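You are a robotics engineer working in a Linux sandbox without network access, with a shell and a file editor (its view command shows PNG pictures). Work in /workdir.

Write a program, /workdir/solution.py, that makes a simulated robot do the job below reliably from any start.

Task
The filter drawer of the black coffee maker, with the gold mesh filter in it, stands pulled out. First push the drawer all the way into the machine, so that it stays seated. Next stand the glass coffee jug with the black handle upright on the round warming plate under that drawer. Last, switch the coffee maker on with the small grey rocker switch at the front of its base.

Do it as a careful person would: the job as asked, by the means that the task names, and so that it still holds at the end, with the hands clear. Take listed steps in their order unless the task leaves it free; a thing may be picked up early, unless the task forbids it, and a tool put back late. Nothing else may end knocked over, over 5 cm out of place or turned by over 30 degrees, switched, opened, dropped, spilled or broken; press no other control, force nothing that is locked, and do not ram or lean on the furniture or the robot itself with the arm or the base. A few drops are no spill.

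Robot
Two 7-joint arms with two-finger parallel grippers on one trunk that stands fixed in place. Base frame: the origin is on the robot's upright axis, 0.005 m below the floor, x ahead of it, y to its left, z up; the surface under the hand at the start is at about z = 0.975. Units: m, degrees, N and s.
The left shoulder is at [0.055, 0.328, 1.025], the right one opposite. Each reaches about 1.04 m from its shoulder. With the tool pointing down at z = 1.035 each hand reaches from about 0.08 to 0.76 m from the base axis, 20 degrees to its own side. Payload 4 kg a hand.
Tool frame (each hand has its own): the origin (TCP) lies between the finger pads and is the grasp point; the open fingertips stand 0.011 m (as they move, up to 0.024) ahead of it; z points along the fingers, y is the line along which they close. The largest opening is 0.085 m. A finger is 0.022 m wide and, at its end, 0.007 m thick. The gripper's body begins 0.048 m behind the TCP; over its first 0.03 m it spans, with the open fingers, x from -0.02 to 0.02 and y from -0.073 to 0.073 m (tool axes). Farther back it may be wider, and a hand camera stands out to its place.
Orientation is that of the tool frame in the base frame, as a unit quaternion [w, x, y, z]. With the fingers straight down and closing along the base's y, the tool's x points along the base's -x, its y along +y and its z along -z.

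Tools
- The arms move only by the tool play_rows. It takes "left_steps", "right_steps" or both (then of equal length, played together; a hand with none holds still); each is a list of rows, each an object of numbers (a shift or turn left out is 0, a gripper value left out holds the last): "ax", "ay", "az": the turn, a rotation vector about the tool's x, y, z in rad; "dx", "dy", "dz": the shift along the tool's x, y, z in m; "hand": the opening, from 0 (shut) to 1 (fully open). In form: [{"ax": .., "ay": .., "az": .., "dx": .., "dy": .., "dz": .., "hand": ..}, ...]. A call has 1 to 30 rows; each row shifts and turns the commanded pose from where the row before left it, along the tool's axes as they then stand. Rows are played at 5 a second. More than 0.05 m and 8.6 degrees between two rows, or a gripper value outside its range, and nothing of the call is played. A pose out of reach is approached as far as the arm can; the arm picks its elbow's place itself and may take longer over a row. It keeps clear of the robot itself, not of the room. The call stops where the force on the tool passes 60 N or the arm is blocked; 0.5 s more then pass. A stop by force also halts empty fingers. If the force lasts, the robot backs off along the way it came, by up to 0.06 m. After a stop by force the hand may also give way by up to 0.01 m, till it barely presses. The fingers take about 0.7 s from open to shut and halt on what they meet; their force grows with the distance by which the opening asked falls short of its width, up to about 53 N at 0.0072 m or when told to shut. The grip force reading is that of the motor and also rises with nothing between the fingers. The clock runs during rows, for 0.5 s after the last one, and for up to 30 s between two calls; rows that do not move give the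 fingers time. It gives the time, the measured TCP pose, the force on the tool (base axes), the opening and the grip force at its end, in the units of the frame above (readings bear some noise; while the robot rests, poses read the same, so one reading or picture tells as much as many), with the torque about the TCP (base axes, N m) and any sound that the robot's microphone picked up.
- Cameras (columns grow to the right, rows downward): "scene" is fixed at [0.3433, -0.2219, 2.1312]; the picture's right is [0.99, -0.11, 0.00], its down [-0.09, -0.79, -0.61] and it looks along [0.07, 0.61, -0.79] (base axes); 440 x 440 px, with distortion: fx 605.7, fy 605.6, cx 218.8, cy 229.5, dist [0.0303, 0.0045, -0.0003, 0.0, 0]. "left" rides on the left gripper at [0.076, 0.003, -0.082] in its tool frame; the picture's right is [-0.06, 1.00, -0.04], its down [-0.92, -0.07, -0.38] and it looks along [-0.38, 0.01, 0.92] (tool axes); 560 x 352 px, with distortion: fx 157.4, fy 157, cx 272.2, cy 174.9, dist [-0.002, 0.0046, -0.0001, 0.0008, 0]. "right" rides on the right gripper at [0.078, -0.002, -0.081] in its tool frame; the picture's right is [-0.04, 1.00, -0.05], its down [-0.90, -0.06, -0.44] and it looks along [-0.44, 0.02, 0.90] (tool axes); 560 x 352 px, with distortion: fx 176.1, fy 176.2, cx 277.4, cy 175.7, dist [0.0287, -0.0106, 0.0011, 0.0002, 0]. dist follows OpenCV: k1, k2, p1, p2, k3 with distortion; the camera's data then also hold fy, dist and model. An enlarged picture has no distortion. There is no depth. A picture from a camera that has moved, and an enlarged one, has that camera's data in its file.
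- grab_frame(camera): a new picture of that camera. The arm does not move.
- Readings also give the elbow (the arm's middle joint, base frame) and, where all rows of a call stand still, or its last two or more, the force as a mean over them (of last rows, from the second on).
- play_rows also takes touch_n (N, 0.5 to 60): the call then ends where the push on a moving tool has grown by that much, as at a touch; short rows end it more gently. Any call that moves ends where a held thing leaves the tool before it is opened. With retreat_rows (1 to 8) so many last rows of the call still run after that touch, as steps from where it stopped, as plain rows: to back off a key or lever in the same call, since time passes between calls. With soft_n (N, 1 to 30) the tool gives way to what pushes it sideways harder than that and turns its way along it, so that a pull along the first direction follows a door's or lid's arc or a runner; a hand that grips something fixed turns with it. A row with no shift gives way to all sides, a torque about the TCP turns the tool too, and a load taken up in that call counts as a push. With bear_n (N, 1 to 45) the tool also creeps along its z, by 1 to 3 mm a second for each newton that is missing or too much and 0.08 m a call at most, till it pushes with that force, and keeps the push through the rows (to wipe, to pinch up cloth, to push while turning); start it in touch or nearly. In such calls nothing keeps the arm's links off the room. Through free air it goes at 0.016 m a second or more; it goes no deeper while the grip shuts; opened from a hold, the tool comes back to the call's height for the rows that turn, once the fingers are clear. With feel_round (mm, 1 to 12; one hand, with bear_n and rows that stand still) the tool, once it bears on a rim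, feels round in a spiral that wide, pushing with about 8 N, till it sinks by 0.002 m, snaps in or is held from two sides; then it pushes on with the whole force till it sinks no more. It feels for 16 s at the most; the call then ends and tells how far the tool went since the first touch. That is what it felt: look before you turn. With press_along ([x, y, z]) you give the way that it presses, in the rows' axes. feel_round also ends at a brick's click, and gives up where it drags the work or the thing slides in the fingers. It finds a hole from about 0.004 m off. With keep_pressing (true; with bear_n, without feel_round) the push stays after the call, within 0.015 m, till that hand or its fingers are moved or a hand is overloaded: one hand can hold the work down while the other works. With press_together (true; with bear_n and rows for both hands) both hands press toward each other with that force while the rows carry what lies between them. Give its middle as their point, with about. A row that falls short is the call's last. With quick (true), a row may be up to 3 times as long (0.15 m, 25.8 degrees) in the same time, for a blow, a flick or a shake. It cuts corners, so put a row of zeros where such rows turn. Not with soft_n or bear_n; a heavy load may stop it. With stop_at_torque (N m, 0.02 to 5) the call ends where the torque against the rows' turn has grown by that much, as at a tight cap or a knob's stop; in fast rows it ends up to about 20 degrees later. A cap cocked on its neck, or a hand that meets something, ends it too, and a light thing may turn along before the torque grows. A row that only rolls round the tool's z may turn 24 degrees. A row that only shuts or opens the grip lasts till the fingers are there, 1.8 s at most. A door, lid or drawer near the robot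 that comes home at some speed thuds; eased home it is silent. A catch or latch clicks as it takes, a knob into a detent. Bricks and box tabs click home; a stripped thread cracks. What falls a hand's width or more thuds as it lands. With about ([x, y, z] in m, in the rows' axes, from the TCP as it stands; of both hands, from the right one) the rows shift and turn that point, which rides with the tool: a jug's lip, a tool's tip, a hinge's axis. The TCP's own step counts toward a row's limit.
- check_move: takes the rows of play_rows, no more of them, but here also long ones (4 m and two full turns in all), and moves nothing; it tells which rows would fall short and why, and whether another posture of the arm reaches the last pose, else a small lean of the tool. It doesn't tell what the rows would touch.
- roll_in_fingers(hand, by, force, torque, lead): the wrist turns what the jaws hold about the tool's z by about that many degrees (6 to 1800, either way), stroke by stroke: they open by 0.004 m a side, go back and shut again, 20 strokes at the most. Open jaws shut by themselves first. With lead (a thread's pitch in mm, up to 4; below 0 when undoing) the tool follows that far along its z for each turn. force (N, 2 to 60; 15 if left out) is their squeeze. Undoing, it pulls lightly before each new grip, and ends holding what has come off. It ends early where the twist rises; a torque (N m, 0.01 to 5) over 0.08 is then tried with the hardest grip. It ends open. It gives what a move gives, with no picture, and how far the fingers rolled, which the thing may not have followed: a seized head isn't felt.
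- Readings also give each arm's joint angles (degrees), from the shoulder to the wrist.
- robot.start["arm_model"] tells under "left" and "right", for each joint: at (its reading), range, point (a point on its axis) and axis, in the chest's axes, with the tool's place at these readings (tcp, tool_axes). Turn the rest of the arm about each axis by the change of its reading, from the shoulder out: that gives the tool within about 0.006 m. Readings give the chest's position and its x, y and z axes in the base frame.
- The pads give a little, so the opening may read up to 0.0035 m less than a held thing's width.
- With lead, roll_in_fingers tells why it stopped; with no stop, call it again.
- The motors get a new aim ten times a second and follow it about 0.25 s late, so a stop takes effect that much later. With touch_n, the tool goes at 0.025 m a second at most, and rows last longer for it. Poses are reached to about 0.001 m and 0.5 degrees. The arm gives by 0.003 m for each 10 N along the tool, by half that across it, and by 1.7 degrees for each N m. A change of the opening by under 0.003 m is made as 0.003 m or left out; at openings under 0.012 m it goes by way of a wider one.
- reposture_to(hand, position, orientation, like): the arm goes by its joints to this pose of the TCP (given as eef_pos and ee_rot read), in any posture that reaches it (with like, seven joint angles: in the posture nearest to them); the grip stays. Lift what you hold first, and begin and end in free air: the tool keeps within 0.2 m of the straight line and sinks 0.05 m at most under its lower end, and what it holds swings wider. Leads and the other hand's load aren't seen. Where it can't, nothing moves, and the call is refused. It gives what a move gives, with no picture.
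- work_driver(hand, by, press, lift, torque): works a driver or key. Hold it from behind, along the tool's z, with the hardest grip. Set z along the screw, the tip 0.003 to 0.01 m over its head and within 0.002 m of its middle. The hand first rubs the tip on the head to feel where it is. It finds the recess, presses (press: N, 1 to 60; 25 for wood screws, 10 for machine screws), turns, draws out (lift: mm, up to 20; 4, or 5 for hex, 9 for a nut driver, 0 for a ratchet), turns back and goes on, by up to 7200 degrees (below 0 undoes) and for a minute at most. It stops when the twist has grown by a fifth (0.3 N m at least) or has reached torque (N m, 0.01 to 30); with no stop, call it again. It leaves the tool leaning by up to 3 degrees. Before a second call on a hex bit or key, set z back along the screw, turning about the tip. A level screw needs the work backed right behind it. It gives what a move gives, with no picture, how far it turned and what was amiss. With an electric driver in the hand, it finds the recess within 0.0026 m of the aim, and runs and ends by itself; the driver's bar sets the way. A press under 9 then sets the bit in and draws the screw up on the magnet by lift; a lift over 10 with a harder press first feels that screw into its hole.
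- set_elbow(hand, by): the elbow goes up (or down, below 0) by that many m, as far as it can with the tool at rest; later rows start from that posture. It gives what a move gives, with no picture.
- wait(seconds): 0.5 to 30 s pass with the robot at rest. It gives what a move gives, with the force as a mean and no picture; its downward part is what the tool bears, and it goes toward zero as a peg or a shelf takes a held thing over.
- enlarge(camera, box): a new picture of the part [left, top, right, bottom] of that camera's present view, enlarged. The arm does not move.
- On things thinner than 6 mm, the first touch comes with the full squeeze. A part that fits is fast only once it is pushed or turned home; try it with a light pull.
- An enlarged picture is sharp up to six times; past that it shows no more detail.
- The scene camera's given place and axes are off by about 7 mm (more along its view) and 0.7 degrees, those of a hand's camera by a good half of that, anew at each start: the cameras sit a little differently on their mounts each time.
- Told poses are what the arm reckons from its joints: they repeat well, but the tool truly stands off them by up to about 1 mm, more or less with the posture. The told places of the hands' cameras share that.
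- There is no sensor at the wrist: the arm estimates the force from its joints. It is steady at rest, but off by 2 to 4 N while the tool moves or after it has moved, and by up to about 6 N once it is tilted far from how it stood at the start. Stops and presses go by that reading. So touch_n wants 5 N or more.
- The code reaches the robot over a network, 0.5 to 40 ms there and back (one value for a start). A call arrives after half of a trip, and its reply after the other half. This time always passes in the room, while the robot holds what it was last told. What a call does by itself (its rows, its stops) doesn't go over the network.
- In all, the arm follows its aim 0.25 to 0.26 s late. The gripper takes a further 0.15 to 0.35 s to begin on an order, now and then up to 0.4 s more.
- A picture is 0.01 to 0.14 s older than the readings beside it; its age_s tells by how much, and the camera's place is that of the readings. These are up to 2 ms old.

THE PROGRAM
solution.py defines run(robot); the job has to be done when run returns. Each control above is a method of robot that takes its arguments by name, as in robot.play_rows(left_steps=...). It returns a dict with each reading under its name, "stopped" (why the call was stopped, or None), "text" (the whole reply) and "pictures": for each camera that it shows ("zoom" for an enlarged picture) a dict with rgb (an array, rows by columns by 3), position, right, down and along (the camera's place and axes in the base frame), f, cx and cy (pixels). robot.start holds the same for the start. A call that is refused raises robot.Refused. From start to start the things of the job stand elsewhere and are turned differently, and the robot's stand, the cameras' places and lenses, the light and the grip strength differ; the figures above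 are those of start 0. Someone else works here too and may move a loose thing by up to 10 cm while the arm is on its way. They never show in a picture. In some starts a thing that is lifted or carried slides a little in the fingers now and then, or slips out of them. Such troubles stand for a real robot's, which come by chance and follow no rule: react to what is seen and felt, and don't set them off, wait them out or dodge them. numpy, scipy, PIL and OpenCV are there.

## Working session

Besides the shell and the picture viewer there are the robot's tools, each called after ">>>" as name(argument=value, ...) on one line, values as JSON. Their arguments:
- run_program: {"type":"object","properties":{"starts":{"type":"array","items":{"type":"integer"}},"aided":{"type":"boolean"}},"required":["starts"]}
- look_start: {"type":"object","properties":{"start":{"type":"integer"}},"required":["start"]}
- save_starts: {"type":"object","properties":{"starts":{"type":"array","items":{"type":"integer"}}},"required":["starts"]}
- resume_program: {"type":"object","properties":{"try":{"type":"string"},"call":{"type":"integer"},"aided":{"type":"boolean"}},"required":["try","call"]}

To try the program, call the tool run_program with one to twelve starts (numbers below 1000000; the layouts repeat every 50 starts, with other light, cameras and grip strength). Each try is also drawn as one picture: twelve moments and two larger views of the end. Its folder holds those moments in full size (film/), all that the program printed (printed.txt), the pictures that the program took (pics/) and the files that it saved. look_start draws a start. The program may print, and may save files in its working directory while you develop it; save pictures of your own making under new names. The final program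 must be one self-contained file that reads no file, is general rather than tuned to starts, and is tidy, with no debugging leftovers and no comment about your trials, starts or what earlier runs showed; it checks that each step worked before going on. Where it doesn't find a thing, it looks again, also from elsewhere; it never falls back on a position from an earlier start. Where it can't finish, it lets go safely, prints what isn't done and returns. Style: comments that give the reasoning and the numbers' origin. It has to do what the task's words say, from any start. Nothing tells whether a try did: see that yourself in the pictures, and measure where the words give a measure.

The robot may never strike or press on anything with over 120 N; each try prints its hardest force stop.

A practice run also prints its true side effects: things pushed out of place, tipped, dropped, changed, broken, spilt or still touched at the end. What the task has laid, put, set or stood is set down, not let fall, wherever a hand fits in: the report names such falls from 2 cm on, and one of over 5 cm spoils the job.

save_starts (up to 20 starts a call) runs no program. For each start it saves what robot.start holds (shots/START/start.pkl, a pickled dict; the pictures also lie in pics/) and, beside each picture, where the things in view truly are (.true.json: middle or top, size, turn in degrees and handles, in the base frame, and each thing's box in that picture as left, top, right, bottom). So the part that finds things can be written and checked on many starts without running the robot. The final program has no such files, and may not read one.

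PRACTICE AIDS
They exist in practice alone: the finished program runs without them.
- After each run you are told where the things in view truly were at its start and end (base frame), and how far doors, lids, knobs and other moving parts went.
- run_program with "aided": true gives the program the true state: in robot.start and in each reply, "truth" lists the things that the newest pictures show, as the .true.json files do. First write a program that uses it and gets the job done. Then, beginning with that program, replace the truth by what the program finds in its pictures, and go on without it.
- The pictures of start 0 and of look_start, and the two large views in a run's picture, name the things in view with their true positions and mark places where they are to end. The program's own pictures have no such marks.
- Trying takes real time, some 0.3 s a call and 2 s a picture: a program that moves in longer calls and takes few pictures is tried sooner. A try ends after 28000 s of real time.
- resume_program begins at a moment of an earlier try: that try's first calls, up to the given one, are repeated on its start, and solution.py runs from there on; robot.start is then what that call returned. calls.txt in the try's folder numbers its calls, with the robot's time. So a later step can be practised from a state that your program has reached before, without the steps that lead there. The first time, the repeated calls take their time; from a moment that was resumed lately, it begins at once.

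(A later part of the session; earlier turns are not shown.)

>>> run_program(starts=[28,32,34,36,15,38,39,2], aided=true)

```text
start 28: the program ran to its end; ended at 257 s after 219 calls; force stops 0; side effects: none; picture: runs/040_start28/film.png
truly, at the start (base frame, m): filter drawer middle [0.627, 0.403, 1.107], slid to 0.1141 (shut 0.0, open 0.119); coffee carafe middle [0.559, 0.347, 0.945], turned 72.0 degrees; warming plate top [0.764, 0.401, 0.916], turned -91.0 degrees; coffee maker switch middle [0.678, 0.402, 0.897], turned to -12.0 degrees (shut -12.0, open 12.0); floral pot lid middle [0.554, 0.132, 0.976], turned -91.0 degrees; glass turntable plate middle [0.565, -0.086, 0.944], turned -91.0 degrees; glass turntable plate middle [0.565, -0.083, 0.934], turned -91.0 degrees; baking sheet middle [0.566, 0.005, 0.917], turned -90.0 degrees; baking sheet middle [0.566, 0.009, 0.906], turned -91.0 degrees; baking sheet middle [0.566, 0.013, 0.894], turned -93.0 degrees; mesh coffee filter middle [0.647, 0.403, 1.121], turned -91.0 degrees; drying mat middle [0.589, -0.013, 0.881], turned -91.0 degrees
truly, at the end (base frame, m): filter drawer middle [0.742, 0.402, 1.107], slid to 0.0 (shut 0.0, open 0.119); coffee carafe middle [0.746, 0.394, 0.983], turned -69.0 degrees; warming plate top [0.765, 0.401, 0.916], turned -92.0 degrees; coffee maker switch middle [0.679, 0.404, 0.898], turned to 12.0 degrees (shut -12.0, open 12.0); floral pot lid middle [0.554, 0.132, 0.976], turned -91.0 degrees; glass turntable plate middle [0.565, -0.086, 0.944], turned -91.0 degrees; glass turntable plate middle [0.565, -0.083, 0.934], turned -91.0 degrees; water tank middle [0.764, 0.291, 1.007], turned -92.0 degrees; baking sheet middle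 [0.566, 0.005, 0.917], turned -90.0 degrees; baking sheet middle [0.566, 0.009, 0.906], turned -91.0 degrees; baking sheet middle [0.566, 0.013, 0.894], turned -93.0 degrees; coffee maker middle [0.795, 0.366, 1.04], turned -92.0 degrees; drying mat middle [0.589, -0.013, 0.881], turned -91.0 degrees; little wooden sign middle [0.803, 0.151, 0.963], turned -91.0 degrees
truly, parts that move: filter drawer slides from 0 (shut) to 119 (open) mm: 114.1 at the start, -0 to 114.1 on the way, 0 at the end; coffee maker switch turns from -12 (shut) to 12 (open) degrees: -12 at the start, -12 to 12 on the way, 12 at the end; towel drawer slides from 0 (shut) to 361 (open) mm: 0 at the start, 0 to 0 on the way, 0 at the end
M84 127/126; M80 127/126; B74; M75 -2/0; - 
 turn -146 6mm p90 c11.1; - 
 turn -81 13mm p70 c4.0; - 
 turn -47 13mm p90 c1.7; 
 place 203 13mm p39 c3.4; swing R81 -11/-12; 
 sq c0.4 w25 32 149 -90; B73; R80 13/12; [19 29 33]R86 12/12; [26 22 33]R83 12/12; [26 33 41]R83 13/12; [26 43 45]R!70 13/12; M88 -1/0;

start 32: the program ran to its end; ended at 239 s after 200 calls; force stops 0; side effects: none; picture: runs/040_start32/film.png
truly, at the start (base frame, m): filter drawer middle [0.537, 0.506, 1.09], slid to 0.1013 (shut 0.0, open 0.119); coffee carafe middle [0.399, 0.48, 0.928], turned 56.0 degrees; warming plate top [0.661, 0.516, 0.899], turned -85.0 degrees; coffee maker switch middle [0.576, 0.509, 0.88], turned to -12.0 degrees (shut -12.0, open 12.0); mesh coffee filter middle [0.557, 0.508, 1.104], turned -85.0 degrees; glass turntable plate middle [0.513, 0.012, 0.925], turned -85.0 degrees; glass turntable plate middle [0.513, 0.015, 0.915], turned -85.0 degrees; floral pot lid middle [0.481, 0.229, 0.959], turned -85.0 degrees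; baking sheet middle [0.506, 0.104, 0.897], turned -84.0 degrees; baking sheet middle [0.505, 0.105, 0.886], turned -85.0 degrees; baking sheet middle [0.505, 0.11, 0.875], turned -87.0 degrees; drying mat middle [0.53, 0.087, 0.863], turned -85.0 degrees; water tank middle [0.672, 0.406, 0.99], turned -85.0 degrees; coffee maker middle [0.695, 0.485, 1.023], turned -85.0 degrees
truly, at the end (base frame, m): filter drawer middle [0.639, 0.516, 1.09], slid to 0.0 (shut 0.0, open 0.119); coffee carafe middle [0.641, 0.516, 0.966], turned -86.0 degrees; warming plate top [0.662, 0.517, 0.899], turned -86.0 degrees; coffee maker switch middle [0.577, 0.511, 0.881], turned to 12.0 degrees (shut -12.0, open 12.0); floral pot lid middle [0.481, 0.229, 0.959], turned -85.0 degrees; glass turntable plate middle [0.513, 0.012, 0.925], turned -85.0 degrees; glass turntable plate middle [0.513, 0.015, 0.915], turned -85.0 degrees; mesh coffee filter middle [0.659, 0.517, 1.104], turned -86.0 degrees; baking sheet middle [0.506, 0.104, 0.897], turned -84.0 degrees; baking sheet middle [0.505, 0.105, 0.886], turned -85.0 degrees; water tank middle [0.672, 0.407, 0.99], turned -86.0 degrees; baking sheet middle [0.505, 0.11, 0.875], turned -87.0 degrees; drying mat middle [0.53, 0.087, 0.863], turned -85.0 degrees; coffee maker middle [0.695, 0.486, 1.023], turned -86.0 degrees; little wooden sign middle [0.725, 0.272, 0.951], turned -85.0 degrees
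truly, parts that move: filter drawer slides from 0 (shut) to 119 (open) mm: 101.3 at the start, -0 to 101.3 on the way, 0 at the end; coffee maker switch turns from -12 (shut) to 12 (open) degrees: -12 at the start, -12 to 12 on the way, 12 at the end; cup cupboard left door turns from 0 (shut) to 86 (open) degrees: 0 at the start, 0 to 0 on the way, 0 at the end; towel drawer slides from 0 (shut) to 361 (open) mm: 0 at the start, 0 to 0 on the way, 0 at the end
swing M85 113/113; M84 -2,-1,6,0.4,k-13 115/113; B88 -2,-0,5,0.5,k-12; M86 -0/0; - 
 turn -111 12mm p90 c2.6; 
 place 180 12mm p45 c3.6; R83 -11/-12; 
 sq c0.6 w43 8 137 130; 
 sq c0.6 w43 8 137 130; R82 12/12; swing [24 29 43]R86 12/12; [26 37 33]R78 12/12; [26 18 52]R78 14/12; [26 28 46]R79 12/12; M88 -0/0;

start 34: the program ran to its end; ended at 339 s after 280 calls; force stops 0; side effects: none; picture: runs/040_start34/film.png
truly, at the start (base frame, m): filter drawer middle [0.569, 0.481, 1.091], slid to 0.1167 (shut 0.0, open 0.119); coffee carafe middle [0.46, 0.43, 0.929], turned -96.0 degrees; warming plate top [0.708, 0.494, 0.9], turned -85.0 degrees; coffee maker switch middle [0.622, 0.486, 0.881], turned to -12.0 degrees (shut -12.0, open 12.0); mesh coffee filter middle [0.589, 0.482, 1.105], turned -85.0 degrees; glass turntable plate middle [0.565, -0.012, 0.927], turned -85.0 degrees; glass turntable plate middle [0.565, -0.008, 0.917], turned -85.0 degrees; floral pot lid middle [0.53, 0.204, 0.961], turned -85.0 degrees; baking sheet middle [0.557, 0.079, 0.9], turned -83.0 degrees; baking sheet middle [0.556, 0.083, 0.888], turned -85.0 degrees; baking sheet middle [0.556, 0.086, 0.877], turned -87.0 degrees; drying mat middle [0.582, 0.064, 0.864], turned -85.0 degrees
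truly, at the end (base frame, m): filter drawer middle [0.686, 0.493, 1.091], slid to 0.0 (shut 0.0, open 0.119); coffee carafe middle [0.688, 0.484, 0.967], turned -62.0 degrees; warming plate top [0.709, 0.495, 0.9], turned -85.0 degrees; coffee maker switch middle [0.624, 0.488, 0.882], turned to 12.0 degrees (shut -12.0, open 12.0); floral pot lid middle [0.53, 0.204, 0.961], turned -85.0 degrees; mesh coffee filter middle [0.707, 0.495, 1.105], turned -85.0 degrees; glass turntable plate middle [0.565, -0.012, 0.927], turned -85.0 degrees; glass turntable plate middle [0.565, -0.008, 0.917], turned -85.0 degrees; water tank middle [0.72, 0.385, 0.99], turned -85.0 degrees; baking sheet middle [0.557, 0.079, 0.9], turned -83.0 degrees; baking sheet middle [0.556, 0.083, 0.888], turned -85.0 degrees; baking sheet middle [0.556, 0.086, 0.877], turned -87.0 degrees; coffee maker middle [0.743, 0.464, 1.024], turned -85.0 degrees; drying mat middle [0.582, 0.064, 0.864], turned -85.0 degrees; little wooden sign middle [0.775, 0.251, 0.946], turned -85.0 degrees
truly, parts that move: filter drawer slides from 0 (shut) to 119 (open) mm: 116.7 at the start, -0 to 116.7 on the way, 0 at the end; coffee maker switch turns from -12 (shut) to 12 (open) degrees: -12 at the start, -12 to 12 on the way, 12 at the end; cup cupboard left door turns from 0 (shut) to 86 (open) degrees: 0 at the start, 0 to 0 on the way, 0 at the end; towel drawer slides from 0 (shut) to 361 (open) mm: 0 at the start, 0 to 0 on the way, 0 at the end
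swing M83 129/130; M81 130/130; M70 -0/-0; - 
 turn 41 12mm p90 c2.8; swing 
 place 203 12mm p39 c3.5; swing J!100 53,-0; Trying again: the jug has been moved
J!100 53,-0; 
 place 203 12mm p45 c3.5; Trying again: the jug has slid so far that the hand would meet the drawer

 place 203 12mm p45 c3.2; R76 -12/-12; 
 sq c0.5 w25 32 149 -90; R79 4/3; [24 28 43]R81 3/3; [26 22 33]R85 3/3; [26 33 52]R72 0/3; [26 43 45]R77 4/3; 
 sq c0.2 w25 24 149 -90; R85 13/12; [24 28 43]R84 12/12; [26 23 33]R83 12/12; [26 33 52]R!63 13/12; [26 43 45]R78 12/12; M89 -1/0;

start 36: the program ran to its end; ended at 239 s after 212 calls; force stops 0; side effects: none; picture: runs/040_start36/film.png
truly, at the start (base frame, m): filter drawer middle [0.572, 0.418, 1.118], slid to 0.117 (shut 0.0, open 0.122); coffee carafe middle [0.398, 0.381, 0.952], turned 32.0 degrees; warming plate top [0.712, 0.412, 0.923], turned -92.0 degrees; coffee maker switch middle [0.624, 0.416, 0.903], turned to -12.0 degrees (shut -12.0, open 12.0); plastic bowl lid middle [0.664, -0.359, 1.013], turned 88.0 degrees; glass turntable plate middle [0.5, -0.082, 0.95], turned -92.0 degrees; round storage lid middle [0.608, -0.527, 0.968], turned -92.0 degrees; glass turntable plate middle [0.5, -0.078, 0.939], turned -92.0 degrees; mesh coffee filter middle [0.592, 0.417, 1.132], turned -92.0 degrees; dish rack middle [0.641, -0.464, 0.954], turned -92.0 degrees; stemless wine glass middle [0.664, -0.25, 0.941], turned -92.0 degrees; dishwasher latch middle [0.311, -0.288, 0.774], slid to 0.0 (shut 0.0, open 0.054); wooden drain board middle [0.646, -0.462, 0.888], turned -92.0 degrees; tub lid middle [0.701, -0.513, 0.976], turned -92.0 degrees; lid middle [0.758, -0.258, 0.98], turned -92.0 degrees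; floral pot lid middle [0.494, 0.143, 0.985], turned -92.0 degrees
truly, at the end (base frame, m): filter drawer middle [0.689, 0.413, 1.118], slid to 0.0 (shut 0.0, open 0.122); coffee carafe middle [0.69, 0.405, 0.991], turned -69.0 degrees; warming plate top [0.712, 0.413, 0.923], turned -92.0 degrees; coffee maker switch middle [0.625, 0.416, 0.903], turned to 12.0 degrees (shut -12.0, open 12.0); plastic bowl lid middle [0.664, -0.359, 1.013], turned 88.0 degrees; floral pot lid middle [0.494, 0.143, 0.985], turned -92.0 degrees; glass turntable plate middle [0.5, -0.082, 0.95], turned -92.0 degrees; mesh coffee filter middle [0.71, 0.413, 1.132], turned -92.0 degrees; round storage lid middle [0.608, -0.527, 0.968], turned -92.0 degrees; glass turntable plate middle [0.5, -0.078, 0.939], turned -92.0 degrees; dish rack middle [0.641, -0.464, 0.954], turned -92.0 degrees; stemless wine glass middle [0.664, -0.25, 0.941], turned -92.0 degrees; dishwasher latch middle [0.311, -0.288, 0.774], slid to 0.0 (shut 0.0, open 0.054); water tank middle [0.71, 0.299, 1.015], turned -92.0 degrees; wooden drain board middle [0.646, -0.462, 0.888], turned -92.0 degrees; tub lid middle [0.701, -0.513, 0.976], turned -92.0 degrees
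truly, parts that move: filter drawer slides from 0 (shut) to 122 (open) mm: 117 at the start, -0 to 117 on the way, 0 at the end; coffee maker switch turns from -12 (shut) to 12 (open) degrees: -12 at the start, -12 to 12 on the way, 12 at the end; dishwasher latch slides from 0 (shut) to 54 (open) mm: 0 at the start, 0 to 0 on the way, 0 at the end; towel drawer slides from 0 (shut) to 370 (open) mm: 0 at the start, 0 to 0 on the way, 0 at the end
M90 126/127; M88 126/127; M87 -0/0; - 
 turn -95 13mm p90 c2.6; 
 place 203 13mm p39 c3.8; swing 
 place 203 13mm p39 c2.5; R82 -11/-12; 
 sq c0.2 w26 24 149 -90; B75; R87 14/12; [24 28 43]R87 13/12; [26 53 44]R!57 14/12; [26 33 41]R85 13/12; [26 43 45]R77 15/12; M88 -1/0;

start 15: the program ran to its end; ended at 273 s after 244 calls; force stops 0; side effects: none; picture: runs/040_start15/film.png
truly, at the start (base frame, m): filter drawer middle [0.511, 0.475, 1.224], slid to 0.1266 (shut 0.0, open 0.132); coffee carafe middle [0.435, 0.458, 1.044], turned -130.0 degrees; floral pot lid middle [0.452, 0.171, 1.079], turned -87.0 degrees; glass turntable plate middle [0.48, -0.072, 1.041], turned -87.0 degrees; water tank middle [0.672, 0.36, 1.112], turned -87.0 degrees; glass turntable plate middle [0.48, -0.067, 1.03], turned -87.0 degrees; plastic bowl lid middle [0.683, -0.351, 1.11], turned 93.0 degrees; stemless wine glass middle [0.673, -0.226, 1.032], turned -87.0 degrees; dish rack middle [0.668, -0.469, 1.048], turned -87.0 degrees; round storage lid middle [0.637, -0.543, 1.062], turned -87.0 degrees; baking sheet middle [0.475, 0.03, 1.01], turned -86.0 degrees; baking sheet middle [0.475, 0.034, 0.998], turned -87.0 degrees; baking sheet middle [0.475, 0.038, 0.986], turned -89.0 degrees; wooden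 drain board middle [0.673, -0.467, 0.975], turned -87.0 degrees; little wooden sign middle [0.725, 0.21, 1.065], turned -87.0 degrees; towel drawer middle [0.459, 0.294, 0.761], slid to 0.0 (shut 0.0, open 0.401)
truly, at the end (base frame, m): filter drawer middle [0.64, 0.483, 1.224], slid to 0.0 (shut 0.0, open 0.132); coffee carafe middle [0.641, 0.481, 1.086], turned -80.0 degrees; coffee maker switch middle [0.57, 0.48, 0.991], turned to 12.0 degrees (shut -12.0, open 12.0); floral pot lid middle [0.452, 0.171, 1.079], turned -87.0 degrees; glass turntable plate middle [0.48, -0.072, 1.041], turned -87.0 degrees; glass turntable plate middle [0.48, -0.067, 1.03], turned -87.0 degrees; plastic bowl lid middle [0.683, -0.351, 1.11], turned 93.0 degrees; mug middle [0.644, 0.145, 1.45], turned -146.0 degrees; stemless wine glass middle [0.673, -0.226, 1.032], turned -87.0 degrees; dish rack middle [0.668, -0.469, 1.048], turned -87.0 degrees; round storage lid middle [0.637, -0.543, 1.062], turned -87.0 degrees; water tank middle [0.672, 0.361, 1.112], turned -88.0 degrees; wooden drain board middle [0.673, -0.467, 0.975], turned -87.0 degrees; baking sheet middle [0.475, 0.03, 1.01], turned -86.0 degrees; drying mat middle [0.502, 0.012, 0.972], turned -87.0 degrees; coffee maker middle [0.701, 0.447, 1.149], turned -88.0 degrees
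truly, parts that move: filter drawer slides from 0 (shut) to 132 (open) mm: 126.6 at the start, -0 to 126.6 on the way, 0 at the end; towel drawer slides from 0 (shut) to 401 (open) mm: 0 at the start, 0 to 0 on the way, 0 at the end; coffee maker switch turns from -12 (shut) to 12 (open) degrees: -12 at the start, -12 to 12 on the way, 12 at the end
M73 126/127; M78 125/127; B!58; M82 -1/0; - 
 turn 57 14mm p90 c3.4; swing 
 place 210 14mm p45 c2.8; Trying again: the jug has slid so far that the hand would meet the drawer

 place 187 14mm p39 c1.8; R84 -11/-12; 
 sq c1.1 w40 0 143 -120; R88 13/12; [19 30 44]R85 13/12; [26 38 33]R87 13/12; [26 33 41]R86 13/12; [27 43 45]R!60 13/12; M88 -2/0;

start 38: the program ran to its end; ended at 226 s after 212 calls; force stops 0; side effects: none; picture: runs/040_start38/film.png
truly, at the start (base frame, m): filter drawer middle [0.577, 0.494, 1.215], slid to 0.1131 (shut 0.0, open 0.131); coffee carafe middle [0.479, 0.538, 1.037], turned -97.0 degrees; warming plate top [0.714, 0.507, 1.005], turned -85.0 degrees; floral pot lid middle [0.52, 0.187, 1.07], turned -85.0 degrees; dishwasher latch middle [0.385, -0.293, 0.845], slid to 0.0 (shut 0.0, open 0.057); mesh coffee filter middle [0.599, 0.496, 1.23], turned -85.0 degrees; glass turntable plate middle [0.558, -0.05, 1.035], turned -85.0 degrees; glass turntable plate middle [0.558, -0.045, 1.024], turned -85.0 degrees; baking sheet middle [0.549, 0.05, 1.005], turned -83.0 degrees; water tank middle [0.728, 0.387, 1.104], turned -85.0 degrees; baking sheet middle [0.548, 0.054, 0.993], turned -85.0 degrees; baking sheet middle [0.547, 0.059, 0.98], turned -87.0 degrees; dishwasher stop button middle [0.351, -0.214, 0.769], slid to -0.0 (shut 0.0, open 0.003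); dishwasher hot wash button middle [0.348, -0.179, 0.769], slid to -0.0 (shut 0.0, open 0.003); drying mat middle [0.575, 0.034, 0.966], turned -85.0 degrees; dishwasher program dial middle [0.373, -0.514, 0.773], turned to 0.0 degrees (shut 0.0, open 180.0)
truly, at the end (base frame, m): filter drawer middle [0.692, 0.507, 1.215], slid to 0.0 (shut 0.0, open 0.131); coffee carafe middle [0.692, 0.509, 1.078], turned -86.0 degrees; dishwasher latch middle [0.385, -0.293, 0.845], slid to 0.0 (shut 0.0, open 0.057); floral pot lid middle [0.52, 0.187, 1.07], turned -85.0 degrees; glass turntable plate middle [0.558, -0.05, 1.035], turned -85.0 degrees; glass turntable plate middle [0.558, -0.045, 1.024], turned -85.0 degrees; water tank middle [0.728, 0.388, 1.104], turned -86.0 degrees; dishwasher stop button middle [0.351, -0.214, 0.769], slid to -0.0 (shut 0.0, open 0.003); dishwasher hot wash button middle [0.348, -0.179, 0.769], slid to -0.0 (shut 0.0, open 0.003); plastic bowl lid middle [0.77, -0.317, 1.102], turned 95.0 degrees; dishwasher program dial middle [0.373, -0.514, 0.773], turned to 0.0 degrees (shut 0.0, open 180.0); mug middle [0.722, 0.149, 1.437], turned -115.0 degrees; round storage lid middle [0.733, -0.508, 1.055], turned -85.0 degrees; dishwasher heated dry button middle [0.344, -0.143, 0.769], slid to -0.0 (shut 0.0, open 0.003); dish rack middle [0.76, -0.434, 1.041], turned -85.0 degrees; stemless wine glass middle [0.756, -0.194, 1.025], turned -84.0 degrees
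truly, parts that move: filter drawer slides from 0 (shut) to 131 (open) mm: 113.1 at the start, -0 to 113.1 on the way, 0 at the end; dishwasher latch slides from 0 (shut) to 57 (open) mm: 0 at the start, 0 to 0 on the way, 0 at the end; dishwasher stop button slides from 0 (shut) to 3 (open) mm: -0 at the start, -0 to -0 on the way, -0 at the end; dishwasher hot wash button slides from 0 (shut) to 3 (open) mm: -0 at the start, -0 to -0 on the way, -0 at the end; dishwasher program dial turns from 0 (shut) to 180 (open) degrees: 0 at the start, 0 to 0 on the way, 0 at the end; dishwasher heated dry button slides from 0 (shut) to 3 (open) mm: -0 at the start, -0 to -0 on the way, -0 at the end; coffee maker switch turns from -12 (shut) to 12 (open) degrees: -12 at the start, -12 to 12 on the way, 12 at the end; towel drawer slides from 0 (shut) to 397 (open) mm: 0 at the start, 0 to 0 on the way, 0 at the end
M77 114/115; M85 114/115; B76; M87 -1/0; - 
 turn 27 7mm p90 c7.0; 
 place 180 14mm p39 c1.5; 
 place 180 14mm p39 c1.1; R84 -11/-12; 
 sq c0.5 w43 16 131 -50; R84 12/12; [19 29 44]R84 12/12; [26 38 33]R!62 12/12; [26 33 41]R85 12/12; [21 43 35]R75 12/12; M85 -1/0;

start 39: the program ran to its end; ended at 258 s after 235 calls; force stops 0; side effects: none; picture: runs/040_start39/film.png
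truly, at the start (base frame, m): filter drawer middle [0.524, 0.499, 1.12], slid to 0.1124 (shut 0.0, open 0.122); coffee carafe middle [0.471, 0.529, 0.954], turned 159.0 degrees; warming plate top [0.659, 0.51, 0.925], turned -85.0 degrees; coffee maker switch middle [0.572, 0.503, 0.905], turned to -12.0 degrees (shut -12.0, open 12.0); mesh coffee filter middle [0.544, 0.501, 1.134], turned -85.0 degrees; round storage lid middle [0.666, -0.422, 0.969], turned -86.0 degrees; plastic bowl lid middle [0.703, -0.259, 1.015], turned 95.0 degrees; dish rack middle [0.692, -0.366, 0.956], turned -85.0 degrees; dishwasher latch middle [0.345, -0.231, 0.776], slid to 0.0 (shut 0.0, open 0.053); floral pot lid middle [0.475, 0.216, 0.983], turned -86.0 degrees; glass turntable plate middle [0.507, -0.006, 0.951], turned -85.0 degrees; wooden drain board middle [0.697, -0.364, 0.891], turned -85.0 degrees; glass turntable plate middle [0.507, -0.002, 0.941], turned -85.0 degrees; stemless wine glass middle [0.689, -0.137, 0.943], turned -85.0 degrees; tub lid middle [0.758, -0.409, 0.978], turned -85.0 degrees; dishwasher program dial middle [0.331, -0.437, 0.709], turned to 0.0 degrees (shut 0.0, open 180.0)
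truly, at the end (base frame, m): filter drawer middle [0.637, 0.51, 1.12], slid to 0.0 (shut 0.0, open 0.122); coffee carafe middle [0.638, 0.51, 0.993], turned -86.0 degrees; warming plate top [0.661, 0.511, 0.925], turned -86.0 degrees; coffee maker switch middle [0.573, 0.505, 0.906], turned to 12.0 degrees (shut -12.0, open 12.0); floral pot lid middle [0.475, 0.216, 0.983], turned -86.0 degrees; mesh coffee filter middle [0.658, 0.511, 1.134], turned -86.0 degrees; round storage lid middle [0.666, -0.422, 0.969], turned -86.0 degrees; plastic bowl lid middle [0.703, -0.259, 1.015], turned 95.0 degrees; dish rack middle [0.692, -0.366, 0.956], turned -85.0 degrees; dishwasher latch middle [0.345, -0.231, 0.776], slid to 0.0 (shut 0.0, open 0.053); water tank middle [0.67, 0.399, 1.017], turned -86.0 degrees; glass turntable plate middle [0.507, -0.006, 0.951], turned -85.0 degrees; wooden drain board middle [0.697, -0.364, 0.891], turned -85.0 degrees; glass turntable plate middle [0.507, -0.002, 0.941], turned -85.0 degrees; coffee maker middle [0.695, 0.478, 1.051], turned -86.0 degrees; stemless wine glass middle [0.689, -0.137, 0.943], turned -85.0 degrees
truly, parts that move: filter drawer slides from 0 (shut) to 122 (open) mm: 112.4 at the start, -0 to 112.4 on the way, 0 at the end; coffee maker switch turns from -12 (shut) to 12 (open) degrees: -12 at the start, -12 to 12 on the way, 12 at the end; dishwasher latch slides from 0 (shut) to 53 (open) mm: 0 at the start, 0 to 0 on the way, 0 at the end; dishwasher program dial turns from 0 (shut) to 180 (open) degrees: 0 at the start, 0 to 0 on the way, 0 at the end; cup cupboard left door turns from 0 (shut) to 86 (open) degrees: 0 at the start, 0 to 0 on the way, 0 at the end; towel drawer slides from 0 (shut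) to 370 (open) mm: 0 at the start, 0 to 0 on the way, 0 at the end
M84 123/122; M80 124/122; B67; M88 -0/0; FJ!57 694,-69; - - 
 turn 96 6mm p90 c6.9; - 
 turn 50 13mm p90 c2.2; 
 place 180 13mm p45 c1.8; R87 -11/-12; 
 sq c0.6 w44 8 137 -50; R87 13/12; [24 29 43]R87 13/12; [26 23 33]R87 13/12; [26 33 52]R!68 13/12; [26 43 45]R74 15/12; M92 -0/0;

start 2: the program ran to its end; ended at 315 s after 252 calls; force stops 0; side effects: none; picture: runs/040_start2/film.png
truly, at the start (base frame, m): filter drawer middle [0.631, 0.397, 1.211], slid to 0.1105 (shut 0.0, open 0.131); coffee carafe middle [0.421, 0.398, 1.033], turned 95.0 degrees; warming plate top [0.766, 0.385, 1.001], turned -95.0 degrees; coffee maker switch middle [0.672, 0.394, 0.98], turned to -12.0 degrees (shut -12.0, open 12.0); glass turntable plate middle [0.514, -0.135, 1.031], turned -95.0 degrees; glass turntable plate middle [0.514, -0.131, 1.021], turned -95.0 degrees; floral pot lid middle [0.518, 0.104, 1.066], turned -95.0 degrees; dishwasher latch middle [0.3, -0.344, 0.841], slid to 0.0 (shut 0.0, open 0.058); mesh coffee filter middle [0.653, 0.395, 1.226], turned -95.0 degrees; plastic bowl lid middle [0.674, -0.438, 1.098], turned 74.0 degrees; baking sheet middle [0.522, -0.035, 1.002], turned -93.0 degrees; dish rack middle [0.645, -0.552, 1.036], turned -95.0 degrees; drying mat middle [0.545, -0.055, 0.962], turned -95.0 degrees; baking sheet middle [0.522, -0.03, 0.989], turned -95.0 degrees; round storage lid middle [0.604, -0.619, 1.05], turned -95.0 degrees; baking sheet middle [0.52, -0.023, 0.976], turned -98.0 degrees
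truly, at the end (base frame, m): filter drawer middle [0.735, 0.386, 1.211], slid to 0.0 (shut 0.0, open 0.131); coffee carafe middle [0.739, 0.375, 1.074], turned -63.0 degrees; warming plate top [0.76, 0.384, 1.001], turned -94.0 degrees; coffee maker switch middle [0.666, 0.391, 0.98], turned to 11.0 degrees (shut -12.0, open 12.0); glass turntable plate middle [0.514, -0.135, 1.031], turned -95.0 degrees; glass turntable plate middle [0.514, -0.131, 1.021], turned -95.0 degrees; dishwasher latch middle [0.3, -0.344, 0.841], slid to 0.0 (shut 0.0, open 0.058); plastic bowl lid middle [0.674, -0.438, 1.098], turned 74.0 degrees; floral pot lid middle [0.518, 0.104, 1.066], turned -95.0 degrees; baking sheet middle [0.522, -0.035, 1.002], turned -93.0 degrees; dish rack middle [0.645, -0.552, 1.036], turned -95.0 degrees; drying mat middle [0.545, -0.055, 0.962], turned -95.0 degrees; baking sheet middle [0.522, -0.03, 0.989], turned -95.0 degrees; round storage lid middle [0.604, -0.619, 1.05], turned -95.0 degrees; water tank middle [0.754, 0.263, 1.1], turned -94.0 degrees; baking sheet middle [0.52, -0.023, 0.976], turned -98.0 degrees
truly, parts that move: filter drawer slides from 0 (shut) to 131 (open) mm: 110.5 at the start, -0 to 110.5 on the way, 0 at the end; coffee maker switch turns from -12 (shut) to 12 (open) degrees: -12 at the start, -12 to 12 on the way, 11 at the end; dishwasher latch slides from 0 (shut) to 58 (open) mm: 0 at the start, 0 to 0 on the way, 0 at the end; dishwasher stop button slides from 0 (shut) to 3 (open) mm: -0 at the start, -0 to -0 on the way, -0 at the end; towel drawer slides from 0 (shut) to 397 (open) mm: 0 at the start, 0 to 0 on the way, 0 at the end
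M81 111/112; M89 110/112; M89 -1/0; - 
 turn -160 14mm p90 c2.4; J!100 70,-1; Trying again: the jug has been moved
J!100 86,-1; FJ!61 95,-1; - 
 turn -162 14mm p90 c3.4; 
 place 210 14mm p30 c3.2; swing R83 -11/-12; 
 sq c0.0 w25 24 143 -70; R80 7/4; [24 29 43]R80 6/4; [27 53 44]R!53 7/4; [26 33 41]R79 5/4; [26 43 45]R79 2/4; 
 sq c0.2 w24 16 143 -80; R83 12/11; [24 28 43]R84 12/11; [27 53 44]R!67 12/11; [26 33 41]R82 12/11; [27 43 46]R!62 12/11; M86 -1/0;
```

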